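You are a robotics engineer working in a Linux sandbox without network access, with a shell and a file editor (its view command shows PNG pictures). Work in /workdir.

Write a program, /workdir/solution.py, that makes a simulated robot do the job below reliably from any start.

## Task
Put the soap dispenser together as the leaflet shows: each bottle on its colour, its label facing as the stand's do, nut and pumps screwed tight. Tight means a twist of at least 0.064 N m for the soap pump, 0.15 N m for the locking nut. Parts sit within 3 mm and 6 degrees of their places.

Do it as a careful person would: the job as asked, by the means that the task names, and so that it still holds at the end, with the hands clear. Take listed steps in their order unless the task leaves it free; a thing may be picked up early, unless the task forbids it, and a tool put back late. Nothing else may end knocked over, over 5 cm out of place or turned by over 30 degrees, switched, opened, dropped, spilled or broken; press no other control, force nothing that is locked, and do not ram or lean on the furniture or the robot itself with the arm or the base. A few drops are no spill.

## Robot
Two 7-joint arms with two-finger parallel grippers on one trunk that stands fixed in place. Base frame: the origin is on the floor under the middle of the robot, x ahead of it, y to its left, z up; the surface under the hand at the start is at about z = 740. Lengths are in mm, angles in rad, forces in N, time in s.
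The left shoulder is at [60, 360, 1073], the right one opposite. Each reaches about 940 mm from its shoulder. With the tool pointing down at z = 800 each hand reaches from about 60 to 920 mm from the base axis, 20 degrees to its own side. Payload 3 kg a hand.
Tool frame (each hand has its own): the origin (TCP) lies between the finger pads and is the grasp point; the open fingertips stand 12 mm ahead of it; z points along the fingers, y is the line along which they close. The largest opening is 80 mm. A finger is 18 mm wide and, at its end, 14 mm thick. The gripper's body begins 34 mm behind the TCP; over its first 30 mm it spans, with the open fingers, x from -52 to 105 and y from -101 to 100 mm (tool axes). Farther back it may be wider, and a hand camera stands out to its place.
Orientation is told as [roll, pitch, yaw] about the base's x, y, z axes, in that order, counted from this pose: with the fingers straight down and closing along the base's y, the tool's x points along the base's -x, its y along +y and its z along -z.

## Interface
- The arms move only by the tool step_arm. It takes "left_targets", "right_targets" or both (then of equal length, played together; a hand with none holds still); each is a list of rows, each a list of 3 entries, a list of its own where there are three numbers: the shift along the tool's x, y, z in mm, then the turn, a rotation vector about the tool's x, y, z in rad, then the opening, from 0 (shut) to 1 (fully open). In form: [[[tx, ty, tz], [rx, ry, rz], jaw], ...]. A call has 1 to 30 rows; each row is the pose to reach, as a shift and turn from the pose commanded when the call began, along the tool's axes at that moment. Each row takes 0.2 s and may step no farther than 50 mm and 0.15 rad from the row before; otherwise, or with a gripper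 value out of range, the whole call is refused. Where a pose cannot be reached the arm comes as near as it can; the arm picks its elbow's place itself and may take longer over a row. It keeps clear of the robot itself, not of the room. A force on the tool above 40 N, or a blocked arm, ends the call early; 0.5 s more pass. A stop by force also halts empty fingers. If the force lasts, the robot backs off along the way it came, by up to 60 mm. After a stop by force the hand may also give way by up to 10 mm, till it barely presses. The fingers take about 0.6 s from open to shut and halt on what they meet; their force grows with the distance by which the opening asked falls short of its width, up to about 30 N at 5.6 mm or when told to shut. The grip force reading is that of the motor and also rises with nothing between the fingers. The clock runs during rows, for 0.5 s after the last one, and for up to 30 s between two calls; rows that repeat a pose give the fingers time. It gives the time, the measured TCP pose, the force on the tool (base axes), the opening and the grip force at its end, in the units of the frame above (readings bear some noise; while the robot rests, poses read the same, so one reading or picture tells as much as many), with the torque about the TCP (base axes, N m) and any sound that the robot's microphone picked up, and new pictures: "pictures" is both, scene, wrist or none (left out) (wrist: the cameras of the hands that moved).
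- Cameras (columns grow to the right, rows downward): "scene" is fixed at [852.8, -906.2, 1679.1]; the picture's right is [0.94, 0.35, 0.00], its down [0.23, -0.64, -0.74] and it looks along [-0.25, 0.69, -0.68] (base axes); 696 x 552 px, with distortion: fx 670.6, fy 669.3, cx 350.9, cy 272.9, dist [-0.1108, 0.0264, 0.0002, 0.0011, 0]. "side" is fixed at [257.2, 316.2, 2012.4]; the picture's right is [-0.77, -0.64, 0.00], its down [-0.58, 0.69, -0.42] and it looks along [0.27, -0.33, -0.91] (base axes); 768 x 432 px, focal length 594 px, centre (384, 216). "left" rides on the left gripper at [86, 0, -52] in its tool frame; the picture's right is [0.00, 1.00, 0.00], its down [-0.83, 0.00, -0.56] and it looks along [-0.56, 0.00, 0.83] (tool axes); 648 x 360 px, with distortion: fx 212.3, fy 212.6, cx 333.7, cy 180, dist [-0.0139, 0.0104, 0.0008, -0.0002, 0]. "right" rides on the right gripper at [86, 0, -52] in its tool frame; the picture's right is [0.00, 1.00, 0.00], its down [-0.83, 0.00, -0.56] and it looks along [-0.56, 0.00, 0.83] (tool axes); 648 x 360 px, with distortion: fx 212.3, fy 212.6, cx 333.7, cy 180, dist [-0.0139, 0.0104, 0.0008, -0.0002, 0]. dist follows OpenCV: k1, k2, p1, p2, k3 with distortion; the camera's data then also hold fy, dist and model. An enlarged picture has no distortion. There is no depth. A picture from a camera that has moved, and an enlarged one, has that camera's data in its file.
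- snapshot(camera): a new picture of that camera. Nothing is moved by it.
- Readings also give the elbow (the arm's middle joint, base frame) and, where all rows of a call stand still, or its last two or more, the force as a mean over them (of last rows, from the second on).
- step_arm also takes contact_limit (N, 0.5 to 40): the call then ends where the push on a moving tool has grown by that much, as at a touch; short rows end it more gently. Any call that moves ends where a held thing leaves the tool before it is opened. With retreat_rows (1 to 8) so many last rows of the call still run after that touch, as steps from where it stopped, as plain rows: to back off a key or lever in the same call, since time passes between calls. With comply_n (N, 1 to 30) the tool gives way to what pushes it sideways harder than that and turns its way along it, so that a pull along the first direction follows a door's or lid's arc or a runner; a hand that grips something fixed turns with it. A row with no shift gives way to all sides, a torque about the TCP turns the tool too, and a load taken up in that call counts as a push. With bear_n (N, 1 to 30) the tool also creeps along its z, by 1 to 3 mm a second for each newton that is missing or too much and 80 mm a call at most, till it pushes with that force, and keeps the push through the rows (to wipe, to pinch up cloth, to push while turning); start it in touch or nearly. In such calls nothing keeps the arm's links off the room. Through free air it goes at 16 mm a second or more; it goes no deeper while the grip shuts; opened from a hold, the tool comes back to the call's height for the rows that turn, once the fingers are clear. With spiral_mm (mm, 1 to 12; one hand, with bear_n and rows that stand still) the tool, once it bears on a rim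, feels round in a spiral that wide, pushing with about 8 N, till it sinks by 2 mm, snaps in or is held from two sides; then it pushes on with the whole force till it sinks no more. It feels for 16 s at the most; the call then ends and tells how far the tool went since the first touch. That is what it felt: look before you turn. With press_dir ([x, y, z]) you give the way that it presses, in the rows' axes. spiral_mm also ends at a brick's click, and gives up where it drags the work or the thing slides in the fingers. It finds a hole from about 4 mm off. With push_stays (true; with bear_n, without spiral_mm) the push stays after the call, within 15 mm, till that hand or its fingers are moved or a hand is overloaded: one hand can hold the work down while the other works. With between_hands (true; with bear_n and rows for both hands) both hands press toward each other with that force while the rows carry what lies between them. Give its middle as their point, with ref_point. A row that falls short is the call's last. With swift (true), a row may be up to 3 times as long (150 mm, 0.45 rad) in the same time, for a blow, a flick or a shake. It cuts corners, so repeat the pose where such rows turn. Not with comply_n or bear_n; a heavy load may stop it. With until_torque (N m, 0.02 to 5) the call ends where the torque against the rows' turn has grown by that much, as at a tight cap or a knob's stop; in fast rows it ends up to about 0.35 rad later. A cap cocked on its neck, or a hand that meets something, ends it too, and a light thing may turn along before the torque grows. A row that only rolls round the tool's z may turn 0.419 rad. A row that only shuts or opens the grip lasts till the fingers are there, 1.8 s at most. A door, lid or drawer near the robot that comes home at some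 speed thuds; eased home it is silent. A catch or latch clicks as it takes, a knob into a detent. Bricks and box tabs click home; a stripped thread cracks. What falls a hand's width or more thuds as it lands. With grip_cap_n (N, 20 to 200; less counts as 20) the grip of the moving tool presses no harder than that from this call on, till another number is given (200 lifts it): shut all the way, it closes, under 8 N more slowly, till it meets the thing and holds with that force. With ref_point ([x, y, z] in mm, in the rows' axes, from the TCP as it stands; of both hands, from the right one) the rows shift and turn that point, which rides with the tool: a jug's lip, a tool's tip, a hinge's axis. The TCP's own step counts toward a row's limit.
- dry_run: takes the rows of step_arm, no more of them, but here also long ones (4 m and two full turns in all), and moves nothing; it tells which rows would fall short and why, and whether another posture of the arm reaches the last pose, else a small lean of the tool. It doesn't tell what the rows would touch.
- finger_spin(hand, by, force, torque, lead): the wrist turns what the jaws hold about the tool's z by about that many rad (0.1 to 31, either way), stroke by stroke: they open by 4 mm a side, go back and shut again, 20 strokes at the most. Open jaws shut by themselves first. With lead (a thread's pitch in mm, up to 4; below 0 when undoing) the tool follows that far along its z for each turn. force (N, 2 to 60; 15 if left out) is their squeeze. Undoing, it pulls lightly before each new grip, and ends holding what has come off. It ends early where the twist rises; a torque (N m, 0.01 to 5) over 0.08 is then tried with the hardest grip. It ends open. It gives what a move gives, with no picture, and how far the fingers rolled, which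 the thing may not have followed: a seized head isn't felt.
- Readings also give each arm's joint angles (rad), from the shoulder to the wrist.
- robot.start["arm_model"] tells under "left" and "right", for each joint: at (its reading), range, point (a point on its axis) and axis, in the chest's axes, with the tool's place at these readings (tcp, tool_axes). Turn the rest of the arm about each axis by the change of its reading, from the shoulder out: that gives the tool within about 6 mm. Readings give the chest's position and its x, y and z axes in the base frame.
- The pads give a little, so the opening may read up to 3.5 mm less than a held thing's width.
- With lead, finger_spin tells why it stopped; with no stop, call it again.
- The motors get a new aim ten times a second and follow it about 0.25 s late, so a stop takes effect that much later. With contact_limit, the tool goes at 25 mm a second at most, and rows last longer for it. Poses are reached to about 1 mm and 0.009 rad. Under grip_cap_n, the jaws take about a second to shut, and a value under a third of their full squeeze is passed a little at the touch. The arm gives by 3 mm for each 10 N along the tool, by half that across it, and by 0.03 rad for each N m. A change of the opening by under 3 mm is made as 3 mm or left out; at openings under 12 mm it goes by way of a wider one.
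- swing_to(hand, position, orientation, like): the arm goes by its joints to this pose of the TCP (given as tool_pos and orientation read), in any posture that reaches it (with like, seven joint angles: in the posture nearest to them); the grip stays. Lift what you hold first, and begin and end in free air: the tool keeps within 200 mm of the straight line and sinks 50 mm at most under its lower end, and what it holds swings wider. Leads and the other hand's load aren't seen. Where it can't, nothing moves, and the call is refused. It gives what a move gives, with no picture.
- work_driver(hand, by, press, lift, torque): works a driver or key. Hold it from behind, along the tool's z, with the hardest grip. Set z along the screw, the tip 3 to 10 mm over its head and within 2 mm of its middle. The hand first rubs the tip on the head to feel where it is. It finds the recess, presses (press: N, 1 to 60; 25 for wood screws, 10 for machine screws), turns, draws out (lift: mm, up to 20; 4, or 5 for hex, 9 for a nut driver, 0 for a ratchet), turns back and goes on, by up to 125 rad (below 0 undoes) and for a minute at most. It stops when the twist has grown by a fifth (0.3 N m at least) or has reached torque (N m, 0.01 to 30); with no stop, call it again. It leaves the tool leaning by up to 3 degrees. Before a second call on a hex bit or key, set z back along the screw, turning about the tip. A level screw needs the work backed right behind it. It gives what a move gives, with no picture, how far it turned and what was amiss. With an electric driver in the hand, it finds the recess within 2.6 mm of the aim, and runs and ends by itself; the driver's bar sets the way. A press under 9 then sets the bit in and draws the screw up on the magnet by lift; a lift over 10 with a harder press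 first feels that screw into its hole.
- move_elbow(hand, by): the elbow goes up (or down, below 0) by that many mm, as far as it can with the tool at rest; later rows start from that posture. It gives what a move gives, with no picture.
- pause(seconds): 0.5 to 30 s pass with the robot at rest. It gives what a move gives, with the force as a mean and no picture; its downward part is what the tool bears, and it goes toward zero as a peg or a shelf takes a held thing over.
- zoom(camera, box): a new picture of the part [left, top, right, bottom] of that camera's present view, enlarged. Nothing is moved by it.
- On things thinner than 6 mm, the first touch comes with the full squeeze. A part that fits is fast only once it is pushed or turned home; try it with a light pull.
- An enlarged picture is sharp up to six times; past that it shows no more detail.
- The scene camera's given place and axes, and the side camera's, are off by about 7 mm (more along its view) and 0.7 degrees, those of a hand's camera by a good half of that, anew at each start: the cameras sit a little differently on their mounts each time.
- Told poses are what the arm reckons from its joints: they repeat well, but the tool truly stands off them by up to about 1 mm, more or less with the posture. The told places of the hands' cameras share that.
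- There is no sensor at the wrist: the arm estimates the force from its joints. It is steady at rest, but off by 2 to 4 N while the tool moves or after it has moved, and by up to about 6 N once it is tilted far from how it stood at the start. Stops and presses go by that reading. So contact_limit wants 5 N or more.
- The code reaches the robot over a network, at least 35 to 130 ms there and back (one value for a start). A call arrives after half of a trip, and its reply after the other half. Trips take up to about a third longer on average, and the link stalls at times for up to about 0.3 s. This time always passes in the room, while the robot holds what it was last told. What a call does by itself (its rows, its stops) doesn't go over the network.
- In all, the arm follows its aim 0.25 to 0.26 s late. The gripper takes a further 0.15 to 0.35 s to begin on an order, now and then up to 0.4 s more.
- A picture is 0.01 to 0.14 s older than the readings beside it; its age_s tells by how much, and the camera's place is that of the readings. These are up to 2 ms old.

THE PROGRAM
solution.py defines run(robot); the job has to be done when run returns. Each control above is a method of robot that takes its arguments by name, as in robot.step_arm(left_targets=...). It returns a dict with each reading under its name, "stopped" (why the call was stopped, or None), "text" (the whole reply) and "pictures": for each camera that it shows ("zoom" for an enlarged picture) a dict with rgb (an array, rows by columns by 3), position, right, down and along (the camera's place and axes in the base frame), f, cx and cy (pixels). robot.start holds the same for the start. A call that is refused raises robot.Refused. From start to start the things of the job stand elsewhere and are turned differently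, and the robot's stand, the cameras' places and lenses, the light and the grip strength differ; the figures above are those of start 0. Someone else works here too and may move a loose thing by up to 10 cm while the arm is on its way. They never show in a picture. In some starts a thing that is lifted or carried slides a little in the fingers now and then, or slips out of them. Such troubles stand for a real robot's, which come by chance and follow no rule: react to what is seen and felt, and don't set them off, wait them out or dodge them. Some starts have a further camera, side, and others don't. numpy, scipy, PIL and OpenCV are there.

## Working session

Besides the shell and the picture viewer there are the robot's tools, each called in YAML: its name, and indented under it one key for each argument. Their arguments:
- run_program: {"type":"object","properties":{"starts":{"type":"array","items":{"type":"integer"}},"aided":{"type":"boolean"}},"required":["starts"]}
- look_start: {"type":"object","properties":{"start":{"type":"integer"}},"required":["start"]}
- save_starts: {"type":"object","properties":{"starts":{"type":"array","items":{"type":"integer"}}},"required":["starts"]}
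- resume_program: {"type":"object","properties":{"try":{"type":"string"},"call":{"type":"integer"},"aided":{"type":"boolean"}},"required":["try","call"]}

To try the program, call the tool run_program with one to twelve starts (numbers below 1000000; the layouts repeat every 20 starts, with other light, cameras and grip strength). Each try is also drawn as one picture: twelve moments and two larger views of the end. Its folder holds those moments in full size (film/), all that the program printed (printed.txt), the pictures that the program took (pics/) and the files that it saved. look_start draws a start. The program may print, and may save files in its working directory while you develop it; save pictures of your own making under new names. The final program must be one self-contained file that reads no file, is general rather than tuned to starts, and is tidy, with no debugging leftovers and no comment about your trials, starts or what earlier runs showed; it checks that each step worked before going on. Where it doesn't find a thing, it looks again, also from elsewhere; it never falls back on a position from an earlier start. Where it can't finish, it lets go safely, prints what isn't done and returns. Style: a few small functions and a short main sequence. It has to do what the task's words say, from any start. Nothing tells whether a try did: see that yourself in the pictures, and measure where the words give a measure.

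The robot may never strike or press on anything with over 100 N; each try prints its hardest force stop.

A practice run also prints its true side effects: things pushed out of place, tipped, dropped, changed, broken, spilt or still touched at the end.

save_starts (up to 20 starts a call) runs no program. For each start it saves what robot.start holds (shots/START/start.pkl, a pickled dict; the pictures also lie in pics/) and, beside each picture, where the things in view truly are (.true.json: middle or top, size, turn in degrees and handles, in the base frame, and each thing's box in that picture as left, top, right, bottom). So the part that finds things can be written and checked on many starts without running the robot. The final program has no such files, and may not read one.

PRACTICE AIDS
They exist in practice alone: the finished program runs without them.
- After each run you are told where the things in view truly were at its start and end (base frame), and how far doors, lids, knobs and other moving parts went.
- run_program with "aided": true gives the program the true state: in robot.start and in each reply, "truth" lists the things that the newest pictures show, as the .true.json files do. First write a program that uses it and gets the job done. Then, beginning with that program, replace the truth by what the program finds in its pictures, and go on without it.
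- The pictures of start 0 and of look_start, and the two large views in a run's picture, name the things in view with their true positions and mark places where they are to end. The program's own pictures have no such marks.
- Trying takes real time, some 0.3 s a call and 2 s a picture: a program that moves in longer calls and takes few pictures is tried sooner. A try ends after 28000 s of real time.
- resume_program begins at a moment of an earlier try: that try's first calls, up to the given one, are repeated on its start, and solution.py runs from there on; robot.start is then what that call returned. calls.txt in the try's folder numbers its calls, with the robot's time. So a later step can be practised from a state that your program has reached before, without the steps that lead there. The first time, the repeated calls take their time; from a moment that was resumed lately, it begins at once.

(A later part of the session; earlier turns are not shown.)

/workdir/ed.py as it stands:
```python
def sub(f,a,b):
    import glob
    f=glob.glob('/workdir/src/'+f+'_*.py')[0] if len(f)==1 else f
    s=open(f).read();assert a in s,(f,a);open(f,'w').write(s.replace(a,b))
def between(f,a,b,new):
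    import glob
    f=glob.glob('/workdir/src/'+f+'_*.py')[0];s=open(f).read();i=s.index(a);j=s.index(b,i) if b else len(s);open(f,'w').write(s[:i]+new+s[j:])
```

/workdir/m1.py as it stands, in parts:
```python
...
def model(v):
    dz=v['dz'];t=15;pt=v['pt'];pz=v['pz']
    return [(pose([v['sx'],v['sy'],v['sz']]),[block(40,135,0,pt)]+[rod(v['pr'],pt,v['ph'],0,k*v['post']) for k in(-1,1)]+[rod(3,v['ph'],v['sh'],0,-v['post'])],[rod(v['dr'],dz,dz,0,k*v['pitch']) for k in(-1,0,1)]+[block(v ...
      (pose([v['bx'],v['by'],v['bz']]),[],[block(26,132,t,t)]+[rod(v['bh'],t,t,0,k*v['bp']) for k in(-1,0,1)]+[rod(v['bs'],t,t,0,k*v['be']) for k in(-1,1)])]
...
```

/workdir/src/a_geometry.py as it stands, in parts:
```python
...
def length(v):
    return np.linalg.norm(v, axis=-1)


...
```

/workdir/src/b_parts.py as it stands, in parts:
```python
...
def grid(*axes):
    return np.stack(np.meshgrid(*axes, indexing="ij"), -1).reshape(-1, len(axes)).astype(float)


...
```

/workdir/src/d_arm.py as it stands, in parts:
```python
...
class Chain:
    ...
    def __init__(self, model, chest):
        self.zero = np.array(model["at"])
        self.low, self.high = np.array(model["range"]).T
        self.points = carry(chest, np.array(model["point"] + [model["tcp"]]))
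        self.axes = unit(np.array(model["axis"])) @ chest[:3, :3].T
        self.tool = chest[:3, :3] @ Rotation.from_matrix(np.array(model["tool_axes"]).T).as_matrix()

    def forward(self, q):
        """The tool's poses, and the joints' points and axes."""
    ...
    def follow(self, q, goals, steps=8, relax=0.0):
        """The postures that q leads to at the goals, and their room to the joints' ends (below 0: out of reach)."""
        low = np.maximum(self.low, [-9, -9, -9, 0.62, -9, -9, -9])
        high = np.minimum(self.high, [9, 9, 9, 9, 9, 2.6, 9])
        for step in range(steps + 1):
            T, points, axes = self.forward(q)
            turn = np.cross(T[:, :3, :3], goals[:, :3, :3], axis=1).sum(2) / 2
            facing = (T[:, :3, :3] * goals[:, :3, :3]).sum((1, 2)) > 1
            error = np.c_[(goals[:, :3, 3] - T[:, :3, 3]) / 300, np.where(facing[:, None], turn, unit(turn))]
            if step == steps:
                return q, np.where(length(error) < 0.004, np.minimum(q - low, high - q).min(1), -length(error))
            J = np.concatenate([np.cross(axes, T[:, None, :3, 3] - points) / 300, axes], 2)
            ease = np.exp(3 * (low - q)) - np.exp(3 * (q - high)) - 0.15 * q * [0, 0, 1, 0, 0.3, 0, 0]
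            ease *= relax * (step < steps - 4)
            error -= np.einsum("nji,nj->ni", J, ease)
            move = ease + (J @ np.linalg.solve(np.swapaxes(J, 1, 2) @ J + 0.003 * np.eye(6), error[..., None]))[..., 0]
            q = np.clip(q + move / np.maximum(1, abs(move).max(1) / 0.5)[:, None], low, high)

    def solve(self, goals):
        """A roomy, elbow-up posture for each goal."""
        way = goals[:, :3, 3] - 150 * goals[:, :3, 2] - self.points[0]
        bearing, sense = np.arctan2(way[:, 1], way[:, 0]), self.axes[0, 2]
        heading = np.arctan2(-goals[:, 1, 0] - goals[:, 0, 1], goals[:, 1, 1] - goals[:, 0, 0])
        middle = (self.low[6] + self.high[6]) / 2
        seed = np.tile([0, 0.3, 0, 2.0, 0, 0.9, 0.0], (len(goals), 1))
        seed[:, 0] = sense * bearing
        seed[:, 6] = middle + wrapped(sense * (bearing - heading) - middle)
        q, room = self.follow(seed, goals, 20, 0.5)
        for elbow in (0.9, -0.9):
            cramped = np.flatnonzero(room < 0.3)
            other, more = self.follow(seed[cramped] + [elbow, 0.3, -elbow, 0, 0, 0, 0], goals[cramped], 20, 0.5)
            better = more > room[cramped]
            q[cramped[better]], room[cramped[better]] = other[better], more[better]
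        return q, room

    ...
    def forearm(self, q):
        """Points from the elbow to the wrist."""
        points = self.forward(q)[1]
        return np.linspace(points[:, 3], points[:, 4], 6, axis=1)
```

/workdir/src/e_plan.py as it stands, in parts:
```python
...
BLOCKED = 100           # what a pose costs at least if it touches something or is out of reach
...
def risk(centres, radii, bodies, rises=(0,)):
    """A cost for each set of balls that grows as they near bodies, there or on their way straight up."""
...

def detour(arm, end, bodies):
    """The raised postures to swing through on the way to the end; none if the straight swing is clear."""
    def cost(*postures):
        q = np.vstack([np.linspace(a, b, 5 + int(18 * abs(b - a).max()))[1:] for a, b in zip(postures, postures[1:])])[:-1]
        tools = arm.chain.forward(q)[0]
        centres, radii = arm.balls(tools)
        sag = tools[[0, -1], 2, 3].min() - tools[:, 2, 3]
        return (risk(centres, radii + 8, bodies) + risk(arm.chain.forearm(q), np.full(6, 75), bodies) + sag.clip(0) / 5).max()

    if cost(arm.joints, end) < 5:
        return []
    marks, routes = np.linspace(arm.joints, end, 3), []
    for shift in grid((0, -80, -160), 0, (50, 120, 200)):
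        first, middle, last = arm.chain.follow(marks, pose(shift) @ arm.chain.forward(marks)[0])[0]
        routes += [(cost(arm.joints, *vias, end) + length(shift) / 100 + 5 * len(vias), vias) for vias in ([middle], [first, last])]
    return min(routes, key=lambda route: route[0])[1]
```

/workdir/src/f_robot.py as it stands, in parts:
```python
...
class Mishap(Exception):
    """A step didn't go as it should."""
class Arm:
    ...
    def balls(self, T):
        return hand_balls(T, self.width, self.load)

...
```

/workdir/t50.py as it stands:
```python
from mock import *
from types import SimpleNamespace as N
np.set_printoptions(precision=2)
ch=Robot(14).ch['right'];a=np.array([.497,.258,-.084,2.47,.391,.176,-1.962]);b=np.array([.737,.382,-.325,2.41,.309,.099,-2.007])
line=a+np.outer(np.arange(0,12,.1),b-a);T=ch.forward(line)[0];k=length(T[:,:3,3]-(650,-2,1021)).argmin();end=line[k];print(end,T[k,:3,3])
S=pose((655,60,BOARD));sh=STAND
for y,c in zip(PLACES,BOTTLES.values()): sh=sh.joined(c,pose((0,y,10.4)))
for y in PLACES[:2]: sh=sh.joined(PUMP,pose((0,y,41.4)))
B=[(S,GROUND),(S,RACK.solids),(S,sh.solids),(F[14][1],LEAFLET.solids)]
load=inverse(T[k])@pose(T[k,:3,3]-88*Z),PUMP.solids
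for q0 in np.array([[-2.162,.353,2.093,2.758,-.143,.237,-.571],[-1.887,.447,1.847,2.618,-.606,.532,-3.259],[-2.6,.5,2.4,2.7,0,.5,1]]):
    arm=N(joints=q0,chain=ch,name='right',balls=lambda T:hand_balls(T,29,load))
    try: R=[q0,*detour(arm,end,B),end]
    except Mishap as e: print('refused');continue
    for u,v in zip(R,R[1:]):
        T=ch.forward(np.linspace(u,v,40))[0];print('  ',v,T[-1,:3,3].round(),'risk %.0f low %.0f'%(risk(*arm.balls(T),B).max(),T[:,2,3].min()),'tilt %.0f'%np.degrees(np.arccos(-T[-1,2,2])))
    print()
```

```bash
cd /workdir && python3 - <<'E'
from ed import *
between('e', "def detour(", None, '''def detour(arm, end, bodies):
    """The raised postures to swing through on the way to the end; none if the straight swing is clear."""
    def hazard(q):
        tools = arm.chain.forward(q)[0]
        centres, radii = arm.balls(tools)
        sag = tools[[0, -1], 2, 3].min() - tools[:, 2, 3]
        return (risk(centres, radii + 8, bodies) + risk(arm.chain.forearm(q), np.full(6, 75), bodies) + sag.clip(0) / 5).max()

    def cost(vias):
        legs = zip([arm.joints, *vias], [*vias, end])
        return hazard(np.vstack([np.linspace(a, b, 5 + int(18 * abs(b - a).max()))[1:] for a, b in legs])[:-1])

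    if cost([]) < 5:
        return []
    marks, routes = np.linspace(arm.joints, end, 3 + int(abs(end - arm.joints)[:6].max() / 1.5)), []
    places = arm.chain.forward(marks)[0][:, :3, 3]
    places[:, 2] = np.maximum(places[:, 2], np.linspace(*places[[0, -1], 2], len(marks)))
    for shift in grid((0, -80, -160), 0, (30, 100, 200)):
        raised = arm.chain.drawn(marks, places + shift)
        routes += [(cost(vias) + length(shift) / 100 + 2.5 * len(vias), vias) for vias in (raised[1:-1], raised)]
    vias = min(routes, key=lambda route: route[0])[1]
    if cost(vias) > 2 * BLOCKED + hazard(marks[[0, -1]]):
        raise Mishap(f"the {arm.name} arm has no clear way")
    return vias
''')
sub('d', '''    def solve(self, goals):
''', '''    def drawn(self, q, places):
        """The postures that q leads to with the tool at these places, however it turns."""
        for _ in range(8):
            T, points, axes = self.forward(q)
            J = np.cross(axes, T[:, None, :3, 3] - points)
            move = J @ np.linalg.solve(np.swapaxes(J, 1, 2) @ J + 1e4 * np.eye(3), (places - T[:, :3, 3])[..., None])
            q = np.clip(q + move[..., 0], self.low, self.high)
        return q

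    def solve(self, goals):
''')
sub('d', '''        low = np.maximum(self.low, [-9, -9, -9, 0.62, -9, -9, -9])
        high = np.minimum(self.high, [9, 9, 9, 9, 9, 2.6, 9])
''', '''        low, high = self.low, self.high
''')
sub('d', '''        self.low, self.high = np.array(model["range"]).T
''', '''        self.low, self.high = np.array(model["range"]).T
        self.low[3], self.high[5] = 0.62, 2.6       # the elbow is kept bent, the wrist from folding up
''')
E
grep -n "\.low\|\.high" src/*.py | cut -c1-150; python3 t50.py; time python3 t49.py
```

```text
src/d_arm.py:10:        self.low, self.high = np.array(model["range"]).T
src/d_arm.py:11:        self.low[3], self.high[5] = 0.62, 2.6       # the elbow is kept bent, the wrist from folding up
src/d_arm.py:32:        low, high = self.low, self.high
src/d_arm.py:53:            q = np.clip(q + move[..., 0], self.low, self.high)
src/d_arm.py:61:        middle = (self.low[6] + self.high[6]) / 2
src/d_arm.py:75:        return (q[..., 6] - (self.low[6] + self.high[6]) / 2) * (self.axes[6] @ self.tool[:, 2])
src/h_work.py:19:    arm.lower(tool, 5)
src/h_work.py:78:    arm.lower(pose((-2.5 if fitting else -7) * Z) @ tool, 3.5)
[ 1.72  0.89 -1.31  2.16 -0.03 -0.22 -2.19] [ 664.57  -19.36 1047.6 ]
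   [-1.85  0.98  1.97  2.77 -0.26 -0.22 -0.98] [ 541. -254. 1180.] risk 0 low 958 tilt 76
   [-0.35 -0.75  0.63  2.76 -0.13 -0.01 -1.38] [ 516. -227. 1203.] risk 0 low 910 tilt 62
   [ 0.97 -0.52 -0.74  2.59 -0.02 -0.2  -1.79] [ 589. -249. 1225.] risk 0 low 1203 tilt 67
   [ 1.72  0.89 -1.31  2.16 -0.03 -0.22 -2.19] [ 665.  -19. 1048.] risk 0 low 1037 tilt 65

   [-0.97 -0.44  1.42  2.23 -0.47  1.22 -2.99] [ 523. -233. 1078.] risk 0 low 930 tilt 51
   [-0.13 -0.59  0.46  2.77 -0.36  0.25 -2.73] [ 496. -223. 1101.] risk 0 low 1077 tilt 43
   [ 0.98 -0.37 -0.8   2.6  -0.15 -0.06 -2.46] [ 592. -242. 1124.] risk 0 low 1101 tilt 51
   [ 1.72  0.89 -1.31  2.16 -0.03 -0.22 -2.19] [ 665.  -19. 1048.] risk 0 low 1018 tilt 65

   [-2.24  0.75  2.39  2.48 -0.04  0.48  0.2 ] [ 553. -297. 1235.] risk 0 low 1031 tilt 51
   [-0.62 -1.07  0.89  2.67 -0.06  0.26 -0.6 ] [ 505. -237. 1239.] risk 0 low 919 tilt 70
   [ 0.86 -0.63 -0.67  2.62  0.01 -0.07 -1.39] [ 570. -277. 1243.] risk 0 low 1239 tilt 66
   [ 1.72  0.89 -1.31  2.16 -0.03 -0.22 -2.19] [ 665.  -19. 1048.] risk 0 low 1031 tilt 65

4828 vias (array([0., 1., 2., 3.]), array([3700,  512,  566,   50])) touch 0 near 0 dips>35 50 cpu 0.20062994956970215 folded 0 longer 3
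[]
real	2m12.446s
user	4m22.765s
sys	0m0.203s
```

```bash
cd /workdir && cat build.sh && wc -l src/*
```

```text
#!/bin/bash
# build.sh [final]
cd /workdir; cat src/[a-h]_*.py > solution.py; [ "$1" = final ] || cat debug.py $1 >> solution.py; python3 -m py_compile solution.py && wc -l solution.py
  104 src/a_geometry.py
  143 src/b_parts.py
  264 src/c_vision.py
   80 src/d_arm.py
  308 src/e_plan.py
  154 src/f_robot.py
  227 src/g_bench.py
  397 src/h_work.py
 1677 total
```

```bash
cd /workdir && ./build.sh && timeout 500 python3 mock.py | cut -c1-160 | tail -30
```

```text
1751 solution.py
0 ye:l42/0 bl:l42/35 bl:l42/0 gr:l42/0 ba:r52/0 nu:r24/3| pu:r30/0| pu:r41/30 pu:r30/45| pu:r41/30 pu:r30/45|  sim659 pics113 cpu9
1 gr:l42/6* ye:l42/0 bl:l42/35 bl:l42/0 gr:l42/45 gr:l42/0 ba:l52/0 nu:l24/2| pu:l30/25| pu:r30/25 pu:r30/45| pu:r41/15 pu:r30/35|  sim748 pics125 cpu13
2 nu:l24/20 pu:r45/1 ye:l42/0 bl:l42/25 bl:l42/0 gr:l42/0 ba:l52/0 nu:r24/0| pu:l30/45| pu:r13/0 pu:r30/45| pu:r30/45|  sim765 pics119 cpu10
3 ye:r42/0 bl:r42/0 gr:l42/0 ba:r52/0 nu:r24/2| pu:r30/25| pu:l30/0 pu:l30/25| pu:l41/15 pu:r30/45|  sim668 pics107 cpu8
4 ye:l42/0 bl:l42/0 gr:l42/0 ba:r52/0 nu:r24/20| pu:l30/25 pu:l30/25| pu:r41/30 pu:r30/45| pu:r41/1 pu:r30/45|  sim691 pics113 cpu9
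5 ye:l42/26 bl:l42/0 gr:l42/0 ba:l52/0 nu:l24/0| pu:l30/15 pu:l30/45| pu:r41/0 pu:r30/45| pu:r41/30 pu:r30/35|  sim676 pics113 cpu9
6 ye:r42/0 bl:r42/15 bl:r42/0 gr:l42/0 ba:r52/0 nu:l24/36| pu:r30/16| pu:r30/5| pu:r30/16|  sim648 pics101 cpu9
7 ye:l42/0 bl:l42/0 gr:l42/0 ba:l52/0 nu:l24/5| pu:r30/20| pu:l5/3 pu:r30/45| pu:r41/30 pu:r30/45|  sim665 pics107 cpu9
8 nu:r24/2* ye:l42/0 bl:l42/0 gr:r42/0 ba:l52/0 nu:r24/0| pu:r30/0| pu:r41/30 pu:r30/35| pu:r48/30 pu:r30/45|  sim679 pics113 cpu10
9 pu:l41/16 ye:r42/16 bl:l42/0 gr:l42/0 ba:l52/0 nu:l24/46| pu:l30/35| pu:r30/15| pu:l30/45|  sim658 pics101 cpu8
10 ye:l42/0 bl:l42/0 gr:l42/0 ba:r52/0 nu:l24/35| pu:r41/30 pu:r30/15| pu:r41/30 pu:r30/45| pu:r41/4 pu:r30/35|  sim690 pics113 cpu9
11 pu:l41/15 pu:r30/3* ye:l42/0 bl:l42/26 bl:l42/0 gr:l42/0 ba:l52/0 nu:r24/20| pu:l30/0 pu:l30/25| pu:r30/45| pu:l30/45|  sim752 pics119 cpu11
12 pu:r45/15 ye:l42/0 bl:r42/20 bl:r42/0 gr:l42/0 ba:r52/0 nu:r24/20| pu:r5/0 pu:r30/45| pu:r41/30 pu:r30/45| pu:r30/35|  sim720 pics119 cpu10
13 ye:l42/26 bl:l42/0 gr:l42/0 ba:l52/0 nu:l24/1| pu:r30/45| pu:r30/24| pu:r41/2 pu:r30/35|  sim617 pics101 cpu8
14 ba:r52/0 pu:r13/1 ye:l42/0 bl:l42/0 gr:l42/0 ba:r52/0 nu:r24/0| pu:r41/0 pu:l30/45| pu:r41/30 pu:r30/35| pu:r30/45|  sim708 pics119 cpu9
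15 ye:l42/0 bl:l42/0 gr:l42/35 gr:l42/0 ba:l52/0 nu:l24/32| pu:r30/25| pu:r30/43| pu:r41/15 pu:r30/35|  sim635 pics107 cpu8
17 ba:r52/0 pu:r13/4* ye:l42/0 bl:r42/0 gr:r22/0 ba:r52/0 nu:r24/0| pu:l30/24| pu:r41/30 pu:r30/45| pu:r30/45|  sim681 pics113 cpu10
16 nu:r24/8 ye:r42/36 ye:l42/0 bl:l42/0 gr:l42/0 gr:l42/8 ba:l52/0 nu:r24/0| pu:l30/26| pu:r30/35 pu:l30/45| pu:r30/35|  sim741 pics119 cpu10
18 ye:l42/0 bl:r42/0 gr:l42/0 ba:l52/0 nu:l24/1| pu:r30/5| pu:r41/30 pu:r30/45| pu:r13/14 pu:r30/15|  sim651 pics107 cpu9
19 pu:l41/15 ye:r42/35 bl:l42/0 gr:l42/0 ba:l52/0 nu:l24/45| pu:l5/0 pu:r30/45| pu:l30/45| pu:r41/30 pu:r30/45|  sim725 pics113 cpu9
```

```bash
cd /workdir && rm -rf bak/src_045 && cp -r src bak/src_045 && cat src/d_arm.py src/e_plan.py
```

```text
# ---------------------------------------------------------------- kinematics

class Chain:
    """Forward and inverse kinematics of one arm, for batches of postures."""

    def __init__(self, model, chest):
        self.zero = np.array(model["at"])
        self.low, self.high = np.array(model["range"]).T
        self.low[3], self.high[5] = 0.62, 2.6       # the elbow is kept bent, the wrist from folding up
        self.points = carry(chest, np.array(model["point"] + [model["tcp"]]))
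        self.axes = unit(np.array(model["axis"])) @ chest[:3, :3].T
        self.tool = chest[:3, :3] @ Rotation.from_matrix(np.array(model["tool_axes"]).T).as_matrix()

    def forward(self, q):
        """The tool's poses, and the joints' points and axes."""
        R, at = np.tile(np.eye(3), (len(q), 1, 1)), np.tile(self.points[0], (len(q), 1))
        points, axes = [], []
        for axis, link, angle in zip(self.axes, np.diff(self.points, axis=0), (q - self.zero).T[..., None, None]):
            points.append(at)
            axes.append(R @ axis)
            K = np.cross(np.eye(3), axis)
            R = R @ (np.eye(3) + np.sin(angle) * K + (1 - np.cos(angle)) * (K @ K))
            at = at + R @ link
        T = np.tile(np.eye(4), (len(q), 1, 1))
        T[:, :3, :3], T[:, :3, 3] = R @ self.tool, at
        return T, np.stack(points, 1), np.stack(axes, 1)

    def follow(self, q, goals, steps=8, relax=0.0):
        """The postures that q leads to at the goals, and their room to the joints' ends (below 0: out of reach)."""
        low, high = self.low, self.high
        for step in range(steps + 1):
            T, points, axes = self.forward(q)
            turn = np.cross(T[:, :3, :3], goals[:, :3, :3], axis=1).sum(2) / 2
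            facing = (T[:, :3, :3] * goals[:, :3, :3]).sum((1, 2)) > 1
            error = np.c_[(goals[:, :3, 3] - T[:, :3, 3]) / 300, np.where(facing[:, None], turn, unit(turn))]
            if step == steps:
                return q, np.where(length(error) < 0.004, np.minimum(q - low, high - q).min(1), -length(error))
            J = np.concatenate([np.cross(axes, T[:, None, :3, 3] - points) / 300, axes], 2)
            ease = np.exp(3 * (low - q)) - np.exp(3 * (q - high)) - 0.15 * q * [0, 0, 1, 0, 0.3, 0, 0]
            ease *= relax * (step < steps - 4)
            error -= np.einsum("nji,nj->ni", J, ease)
            move = ease + (J @ np.linalg.solve(np.swapaxes(J, 1, 2) @ J + 0.003 * np.eye(6), error[..., None]))[..., 0]
            q = np.clip(q + move / np.maximum(1, abs(move).max(1) / 0.5)[:, None], low, high)

    def drawn(self, q, places):
        """The postures that q leads to with the tool at these places, however it turns."""
        for _ in range(8):
            T, points, axes = self.forward(q)
            J = np.cross(axes, T[:, None, :3, 3] - points)
            move = J @ np.linalg.solve(np.swapaxes(J, 1, 2) @ J + 1e4 * np.eye(3), (places - T[:, :3, 3])[..., None])
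            q = np.clip(q + move[..., 0], self.low, self.high)
        return q

    def solve(self, goals):
        """A roomy, elbow-up posture for each goal."""
        way = goals[:, :3, 3] - 150 * goals[:, :3, 2] - self.points[0]
        bearing, sense = np.arctan2(way[:, 1], way[:, 0]), self.axes[0, 2]
        heading = np.arctan2(-goals[:, 1, 0] - goals[:, 0, 1], goals[:, 1, 1] - goals[:, 0, 0])
        middle = (self.low[6] + self.high[6]) / 2
        seed = np.tile([0, 0.3, 0, 2.0, 0, 0.9, 0.0], (len(goals), 1))
        seed[:, 0] = sense * bearing
        seed[:, 6] = middle + wrapped(sense * (bearing - heading) - middle)
        q, room = self.follow(seed, goals, 20, 0.5)
        for elbow in (0.9, -0.9):
            cramped = np.flatnonzero(room < 0.3)
            other, more = self.follow(seed[cramped] + [elbow, 0.3, -elbow, 0, 0, 0, 0], goals[cramped], 20, 0.5)
            better = more > room[cramped]
            q[cramped[better]], room[cramped[better]] = other[better], more[better]
        return q, room

    def wound(self, q):
        """How far the wrist stands clockwise of the middle of its range."""
        return (q[..., 6] - (self.low[6] + self.high[6]) / 2) * (self.axes[6] @ self.tool[:, 2])

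    def forearm(self, q):
        """Points from the elbow to the wrist."""
        points = self.forward(q)[1]
        return np.linspace(points[:, 3], points[:, 4], 6, axis=1)


# ---------------------------------------------------------------- planning

TABLE = 740
TABLE_TOP = pose(TABLE * Z), [block(2000, 2000, -300, 0)]
CLEAR = TABLE + 195     # a height above everything but the leaflet
BLOCKED = 100           # what a pose costs at least if it touches something or is out of reach
PUSH = 30               # how far spreading fingers push a part
LEEWAY = np.array([5, 9, 3, 0.14, 0.17, 0.14])      # how far the open hand may stand off a grip


def balls(prisms, small=2.0, step=7):
    """Balls (x, y, z, radius) that line prisms."""
    found = []
    for x, y, z0, z1, a, b, r in prisms:
        half = np.array([a, b, (z1 - z0) / 2])
        radius = min(max(r, small), half.min())
        cells = grid(*(np.linspace(-1, 1, int(np.ceil(2 * h / max(step, radius))) + 1) for h in half - radius))
        centres = cells[abs(cells).max(1) == 1] * (half - radius) + (x, y, (z0 + z1) / 2)
        found.append(np.c_[centres, np.full(len(centres), radius)])
    return np.vstack(found)


FINGER_BALLS = balls(fingers(0), 1, 9)
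HAND_BALLS = np.r_[FINGER_BALLS, balls([block(20, 101, -42, -34)], 4, 11), balls(HAND[1:3], 3, 14),
                   balls([HAND[0], *HAND[3:]], 20), np.insert(outline(rod(40, -111, -111), step=9)[0], 3, 4, 1)]


def hand_balls(T, opening, load=None):
    """The centres and radii of the balls of a hand and its load (in the tool's frame), for a batch of poses."""
    own = HAND_BALLS
    if load:
        extra = balls(load[1], 4, 14)
        own = np.r_[own, np.c_[carry(load[0], extra[:, :3]), extra[:, 3]]]
    side = np.sign(own[:, 1]) * (np.arange(len(own)) < len(FINGER_BALLS))
    return carry(T, own[:, :3] + np.multiply.outer(opening, np.outer(side / 2, Y))), own[:, 3]


def risk(centres, radii, bodies, rises=(0,)):
    """A cost for each set of balls that grows as they near bodies, there or on their way straight up."""
    cost, (x, y, z) = np.zeros(len(centres)), np.float32(np.moveaxis(centres, -1, 0)).copy()
    reach = np.float32(radii + 15)
    for T, prisms in bodies:
        corners = carry(T, np.vstack([grid((u - a, u + a), (v - b, v + b), ends) for u, v, *ends, a, b, _ in prisms]))
        low, high, gap = corners.min(0), corners.max(0), np.full(len(centres), 15.0)
        sets, near = np.nonzero((x > low[0] - reach) & (x < high[0] + reach) & (y > low[1] - reach) & (y < high[1] + reach)
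                                & (z < high[2] + reach) & (cost < 4 * BLOCKED)[:, None])
        for rise in rises:
            gaps = distance(centres[sets, near] + rise * Z, [(T, prisms)]) - radii[near]
            np.minimum.at(gap, sets, gaps)
            sets, near = sets[gap[sets] > -8], near[gap[sets] > -8]
        cost += (3 if prisms is GROUND else 10) * (1 / gap.clip(1) - 1 / 15) + (gap < 1) * (BLOCKED + 20 * (1 - gap))
    return cost


def hand_risk(T, opening, bodies):
    opening, cost = np.broadcast_to(opening, len(T)), np.full(len(T), np.inf)
    downward = np.flatnonzero(T[:, 2, 2] < -0.25)
    for some in np.array_split(downward, len(downward) // 400 + 1):
        cost[some] = risk(*hand_balls(T[some], opening[some]), bodies, (0, 10, 22, 40, 70)) + 2 * (1 + T[some, 2, 2])
    return cost


def posture_cost(arm, q, room, bodies):
    """What speaks against postures: joints near their ends, or a forearm near something."""
    cramp = np.where(room > 0.1, 0.6 / room.clip(0.1), BLOCKED + 10 + 3000 * (-room).clip(0))
    return cramp + risk(arm.chain.forearm(q), np.full(6, 75), bodies)


def reaching(arm, T, cost, bodies, count=150):
    """The costs of tool poses with those of the arm's postures added, and these postures. Dear ones are only tried in need."""
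    order, total, q = np.argsort(cost), np.full(len(T), np.inf), np.zeros((len(T), 7))
    for chosen in (order[:min(count, (cost < 4 * BLOCKED).sum())], order[count:(cost < BLOCKED).sum()]):
        q[chosen], room = arm.chain.solve(T[chosen])
        total[chosen] = cost[chosen] + posture_cost(arm, q[chosen], room, bodies)
        if total.min() < BLOCKED:
            break
    return total, q


@dataclass
class Grip:
    T: np.ndarray       # the tool's pose in the part's frame
    width: float
    cost: float
    firm: bool          # whether it holds the part truly enough to fit it
    skew: float = 0     # how far the shutting fingers are to turn the part
    off: np.ndarray = field(default_factory=lambda: np.zeros(6))    # how the open hand stands off T
    spare: float = 9    # how much wider than needed it opens

    @property
    def opening(self):
        return self.width + self.spare + 2 * abs(self.off[1])

    @property
    def taking(self):
        return self.T @ pose(self.off[:3], self.off[3:] + self.skew * Z) if self.skew or self.off.any() else self.T

    def holding(self, taking):
        """The tool's pose in the part's frame once the shutting fingers have drawn the part straight."""
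        off = inverse(self.T) @ taking
        return self.T @ pose(off[:3, 3] * (1, 0, 1), turn_of(off) * Y)


def side_grips(height, width, back, spins, tilts, cost=0.0, firm=True, roll=0, skew=0):
    """Grips across a part's axis, with the tool tilted away from that axis."""
    tools = pose(height * Z) @ attitudes(spins, np.add(tilts, 180), roll) @ pose(-back * Z)
    return [Grip(T, width, cost, firm, np.radians(skew)) for T in tools]


def grips(shape, T):
    """All the ways to hold a part that has this pose."""
    up = T[2, :3]
    level = ROUND + np.degrees(np.arctan2(up[1], up[0]))
    slant = np.outer((-1, 1), (8, 20, 35, 45, 55, 65, 75, 90, 105, 115, 125, 135)).ravel()
    if shape is BAR:
        return [Grip(pose(y * Y) @ grip.T, 51.5, abs(y) / 10, True, off=np.r_[aside * Y, 0, 0, 0])
                for y in (0, -31, 31, -85, 85) for aside in (-9, 0, 9) for grip in side_grips(15.5, 0, 0, (90, 270), 0)]
    if shape is NUT:
        steep = np.r_[0, slant[abs(slant) < 60]]
        if abs(up[2]) < 0.5:
            return side_grips(7.5, 24, 7.5, level, slant, 2) + [
                grip for width, roll in ((28, 0), (24, 90)) for skew in (0, -30, 30) for grip in
                side_grips(7.5, width, 7.5, level, (-120, -90, -60, 60, 90, 120), 4 + abs(skew) / 8, False, roll, skew)]
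        return (side_grips(7.5, 24, 7.5, level, 0) + side_grips(7.5, 24, 7.5, level, slant, 2)
                + side_grips(12, 24, 7.5, level, steep, 3) + side_grips(3, 24, 7.5, level, steep + 180, 3))
    if shape is PUMP:
        collar = side_grips(85, 30, 4.5, level, 0) + side_grips(85, 30, 4.5, level, slant, 1)
        if up[2] > 0.7:
            return collar
        lengthwise = [grip for skew in (0, -15, 15, -28, 28) for grip in
                      side_grips(95.5, 41 + abs(skew) / 4, 16.5, level, (-90, 90), 3 + abs(skew) / 5, False, 90, skew)]
        tube = [grip for height in (63, 46, 28, 10) for skew in (0, -25, 25) for grip in
                side_grips(height, 5 + abs(skew) / 3, 8, level[::12], slant, 8 + abs(skew) / 6 - height / 20, False, 0, skew)]
        return collar + lengthwise + tube
    return (side_grips(90, 42, 4, ROUND[::6], 0) + side_grips(113, 22, 3, level, 0, 5)
            + [grip for height in (90, 78, 50, 20, 6) for grip in side_grips(height, 42, 4, ROUND[::6], slant, 2 + abs(height - 78) / 20)])


def shunning(part, tools):
    """A cost for tool poses that are like those of grips that failed."""
    return sum(10 * np.exp(-np.square((tools - failed) / (0.6, 0.6, 0.6, 15)).sum((1, 2))) for failed in part.failures)


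def taking_costs(part, options, bodies, arms):
    """For each arm, what it costs to take the part by each of the grips, and its postures there."""
    tools = part.T @ [grip.taking for grip in options]
    cost = hand_risk(tools, [grip.opening for grip in options], [*bodies, part.body]) + 4 * abs(tools[:, 2, 1])
    if options[0].width == 0:
        cost = np.maximum(cost, hand_risk(tools, 80, bodies))
    cost += [grip.cost + 2 * np.square(grip.off / LEEWAY).sum() for grip in options]
    return map(np.array, zip(*(reaching(arm, tools, cost + shunning(part, tools), bodies) for arm in arms)))


def eased(part, options, bodies, arms):
    """Grips that are a little off the best of these, so as to get at a part in a tight spot."""
    random = np.random.default_rng(len(part.failures))

    def varied(grip, stride):
        step = random.normal(0, stride, 7)
        return replace(grip, off=np.clip(grip.off + step[:6] * LEEWAY, -LEEWAY, LEEWAY), spare=np.clip(grip.spare + 6 * step[6], 3, 14))

    families = [[grip] for grip in options]
    for keep, stride in ((24, 0.5), (18, 0.4), (12, 0.3), (8, 0.2), (6, 0.15), (4, 0.1), (4, 0)):
        cost, _ = taking_costs(part, sum(families, []), bodies, arms)
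        cost = cost.min(0).reshape(len(families), -1)
        options = [families[i][cost[i].argmin()] for i in np.argsort(cost.min(1))[:keep]]
        families = [[varied(grip, size) for size in np.linspace(0, 1.4 * stride, 360 // keep)] for grip in options]
    return options


@dataclass
class Move:
    arm: "Arm"
    grip: Grip
    goal: np.ndarray        # where the part is to stand
    postures: tuple         # the arm's, as it takes the part and as it sets it down
    cost: float


def access(part, bodies, arms):
    """What it costs at least to take a part, up to the cost of a blocked grip."""
    return min(next(taking_costs(part, grips(part.shape, part.T), bodies, arms)).min(), BLOCKED)


def parting(part, width, fitting):
    """How wide the hand opens to leave a part. A standing pump's nozzle has to pass between the pads."""
    return 48 if fitting and part.shape is PUMP else width + 9


def plan_move(part, goals, bodies, arms, fitting):
    """The cheapest way to take a part and set it at one of the goals, or None."""
    options = [grip for grip in grips(part.shape, part.T) if grip.firm or not fitting]
    options = [grip for goal in goals[:1] for grip, cost in zip(options, hand_risk(
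        goal @ [grip.T for grip in options], [grip.opening for grip in options], [TABLE_TOP])) if cost < 2 * BLOCKED]
    if not options:
        return None
    costs, starts = taking_costs(part, options, bodies, arms)
    if costs.min() > 16 and not fitting:
        options = eased(part, options, bodies, arms)
        costs, starts = taking_costs(part, options, bodies, arms)
    chosen = np.argsort(costs.min(0))[:np.clip((costs.min(0) < BLOCKED).sum(), 1, 1500 // len(goals))]
    which, where = grid(chosen, range(len(goals))).astype(int).T
    tools = np.vstack([goals @ options[i].holding(options[i].taking) for i in chosen])
    setting = hand_risk(tools, [parting(part, options[i].width, fitting) for i in which], bodies)
    moves = []
    for arm, cost, start in zip(arms, costs, starts):
        total, end = reaching(arm, tools, cost[which] + setting, bodies)
        total += 0.3 * abs(start[which] - arm.joints).max(1) + 0.3 * abs(start[which] - end).max(1)
        best = total.argmin()
        moves.append(Move(arm, options[which[best]], goals[where[best]], (start[which[best]], end[best]), total[best]))
    return min((move for move in moves if move.cost < BLOCKED), key=lambda move: move.cost, default=None)


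def pushes(part, ahead):
    """Grips of no width that set the shut fingers behind a part: spreading them pushes it ahead."""
    aside, found = np.cross(Z, ahead), []
    tools = attitudes(np.degrees(np.arctan2(aside[1], aside[0])) + np.array([0, 180]), np.arange(144, 217, 12))
    for off, height in grid((0, -5, 5, -10, 10), (9, 14, 23, 34)):
        line = (*part.middle[:2], part.hull[:, 2].min() + height) + off * aside - np.outer(range(150), ahead)
        for rear in line[distance(line, [part.body]) < 0][-1:]:
            found += [Grip(T, 0, abs(off) / 3 + (height + back) / 10, False) for back in (23, 31)
                      for T in inverse(part.T) @ pose(rear - back * ahead) @ tools @ pose(-7 * Z)]
    return found


def plan_push(part, bodies, arms):
    """The cheapest way to push a part toward where it is easier to take, or None."""
    def gap(shift):
        return distance(part.hull + shift, [body for body in bodies if body[1] is not GROUND]).min()

    def prospect(way):
        undoing = way @ part.pushed < -PUSH ** 2 / 3
        return undoing, way[0] / 10 + sum(access(replace(part, T=pose(times * way) @ part.T), bodies, arms) for times in (1, 2, 4))

    ways = [way for way in point(attitudes(ROUND[::2]), PUSH * X) if min(gap(way / 2), gap(way)) > min(gap(0), 0) - 4]
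    for way in sorted(ways, key=prospect):
        if options := pushes(part, unit(way)):
            options = eased(part, options, bodies, arms)
            costs, starts = taking_costs(part, options, bodies, arms)
            arm, best = np.unravel_index(costs.argmin(), costs.shape)
            if costs.min() < BLOCKED:
                return Move(arms[arm], options[best], pose(way) @ part.T, (starts[arm, best],), costs.min())
    return None


def resting_places(part, board, bodies, tilt):
    """Poses at free spots of the table where a part may be set down with its axis at that angle from the vertical.

    If it has been set out before to no avail, they lie toward the middle, where both arms reach.
    """
    axis = part.T[:3, 2]
    tipping = spun(unit(np.cross(Z, axis + 1e-3 * X)), tilt - np.arccos(axis[2].clip(-1, 1)))
    attitude = tipping @ pose(turn=turn_of(part.T)) @ pose(np.negative(part.shape.middle))
    spots = np.r_[grid((-280, -260, -240), np.arange(-440, 441, 20), 0), grid(np.arange(-220, 0, 20), (-440, -400, 400, 440), 0)]
    spots = carry(board, spots) * (1, 1, 0) + (TABLE - carry(attitude, part.shape.hull)[:, 2].min()) * Z
    others = [body for body in bodies if body[1] is not GROUND]
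    if part.aside:
        spots = spots[abs(spots[:, 1]) < 260]
    liking = distance(spots, others).clip(0, 160) - abs(spots[:, 0] - 520) / 8 - abs(spots[:, 1] - part.T[1, 3]) / 12
    places = (pose(spots[apart(spots, liking, 110, 4)])[:, None] @ attitudes(ROUND[::2]) @ attitude).reshape(-1, 4, 4)
    hulls = carry(places, part.shape.hull)
    return places[(distance(hulls, others).min(1) > 30) & (distance(hulls, [(board, GROUND[1:])]).min(1) > 20)]


def way_up(arm, T, q, bodies):
    """The pose and posture by which the arm best comes to T from the clear height, or leaves it."""
    centres, radii = arm.balls(T)
    shifts = grid((0, -35, -70), (0, -45, 45), max(0, CLEAR - (centres[:, 2] - radii).min()))
    q, room = arm.chain.follow(np.tile(q, (len(shifts), 1)), pose(shifts) @ T, 14)
    cost = posture_cost(arm, q, room, bodies) + length(shifts[:, :2]) / 12
    cost += np.max([risk(*arm.balls(pose(share * shifts) @ T), bodies) for share in (0.2, 0.4, 0.6, 0.8, 1)], 0)
    return pose(shifts[cost.argmin()]) @ T, q[cost.argmin()]


def way_out(arm, bodies):
    """The pose to which the open hand best backs away from a part: along its fingers, straight up or in between."""
    shifts = 30 * unit(np.linspace(-arm.aim[:3, 2], Z, 4))
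    cost = np.max([risk(*arm.balls(pose(share * shifts) @ arm.aim), bodies) for share in (0.25, 0.5, 0.75)], 0)
    cost += risk(*arm.balls(pose(shifts) @ arm.aim), bodies, (0, 10, 22, 40)) + np.linspace(0, 2, 4)
    return pose(shifts[cost.argmin()]) @ arm.aim


def detour(arm, end, bodies):
    """The raised postures to swing through on the way to the end; none if the straight swing is clear."""
    def hazard(q):
        tools = arm.chain.forward(q)[0]
        centres, radii = arm.balls(tools)
        sag = tools[[0, -1], 2, 3].min() - tools[:, 2, 3]
        return (risk(centres, radii + 8, bodies) + risk(arm.chain.forearm(q), np.full(6, 75), bodies) + sag.clip(0) / 5).max()

    def cost(vias):
        legs = zip([arm.joints, *vias], [*vias, end])
        return hazard(np.vstack([np.linspace(a, b, 5 + int(18 * abs(b - a).max()))[1:] for a, b in legs])[:-1])

    if cost([]) < 5:
        return []
    marks, routes = np.linspace(arm.joints, end, 3 + int(abs(end - arm.joints)[:6].max() / 1.5)), []
    places = arm.chain.forward(marks)[0][:, :3, 3]
    places[:, 2] = np.maximum(places[:, 2], np.linspace(*places[[0, -1], 2], len(marks)))
    for shift in grid((0, -80, -160), 0, (30, 100, 200)):
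        raised = arm.chain.drawn(marks, places + shift)
        routes += [(cost(vias) + length(shift) / 100 + 2.5 * len(vias), vias) for vias in (raised[1:-1], raised)]
    vias = min(routes, key=lambda route: route[0])[1]
    if cost(vias) > 2 * BLOCKED + hazard(marks[[0, -1]]):
        raise Mishap(f"the {arm.name} arm has no clear way")
    return vias
```

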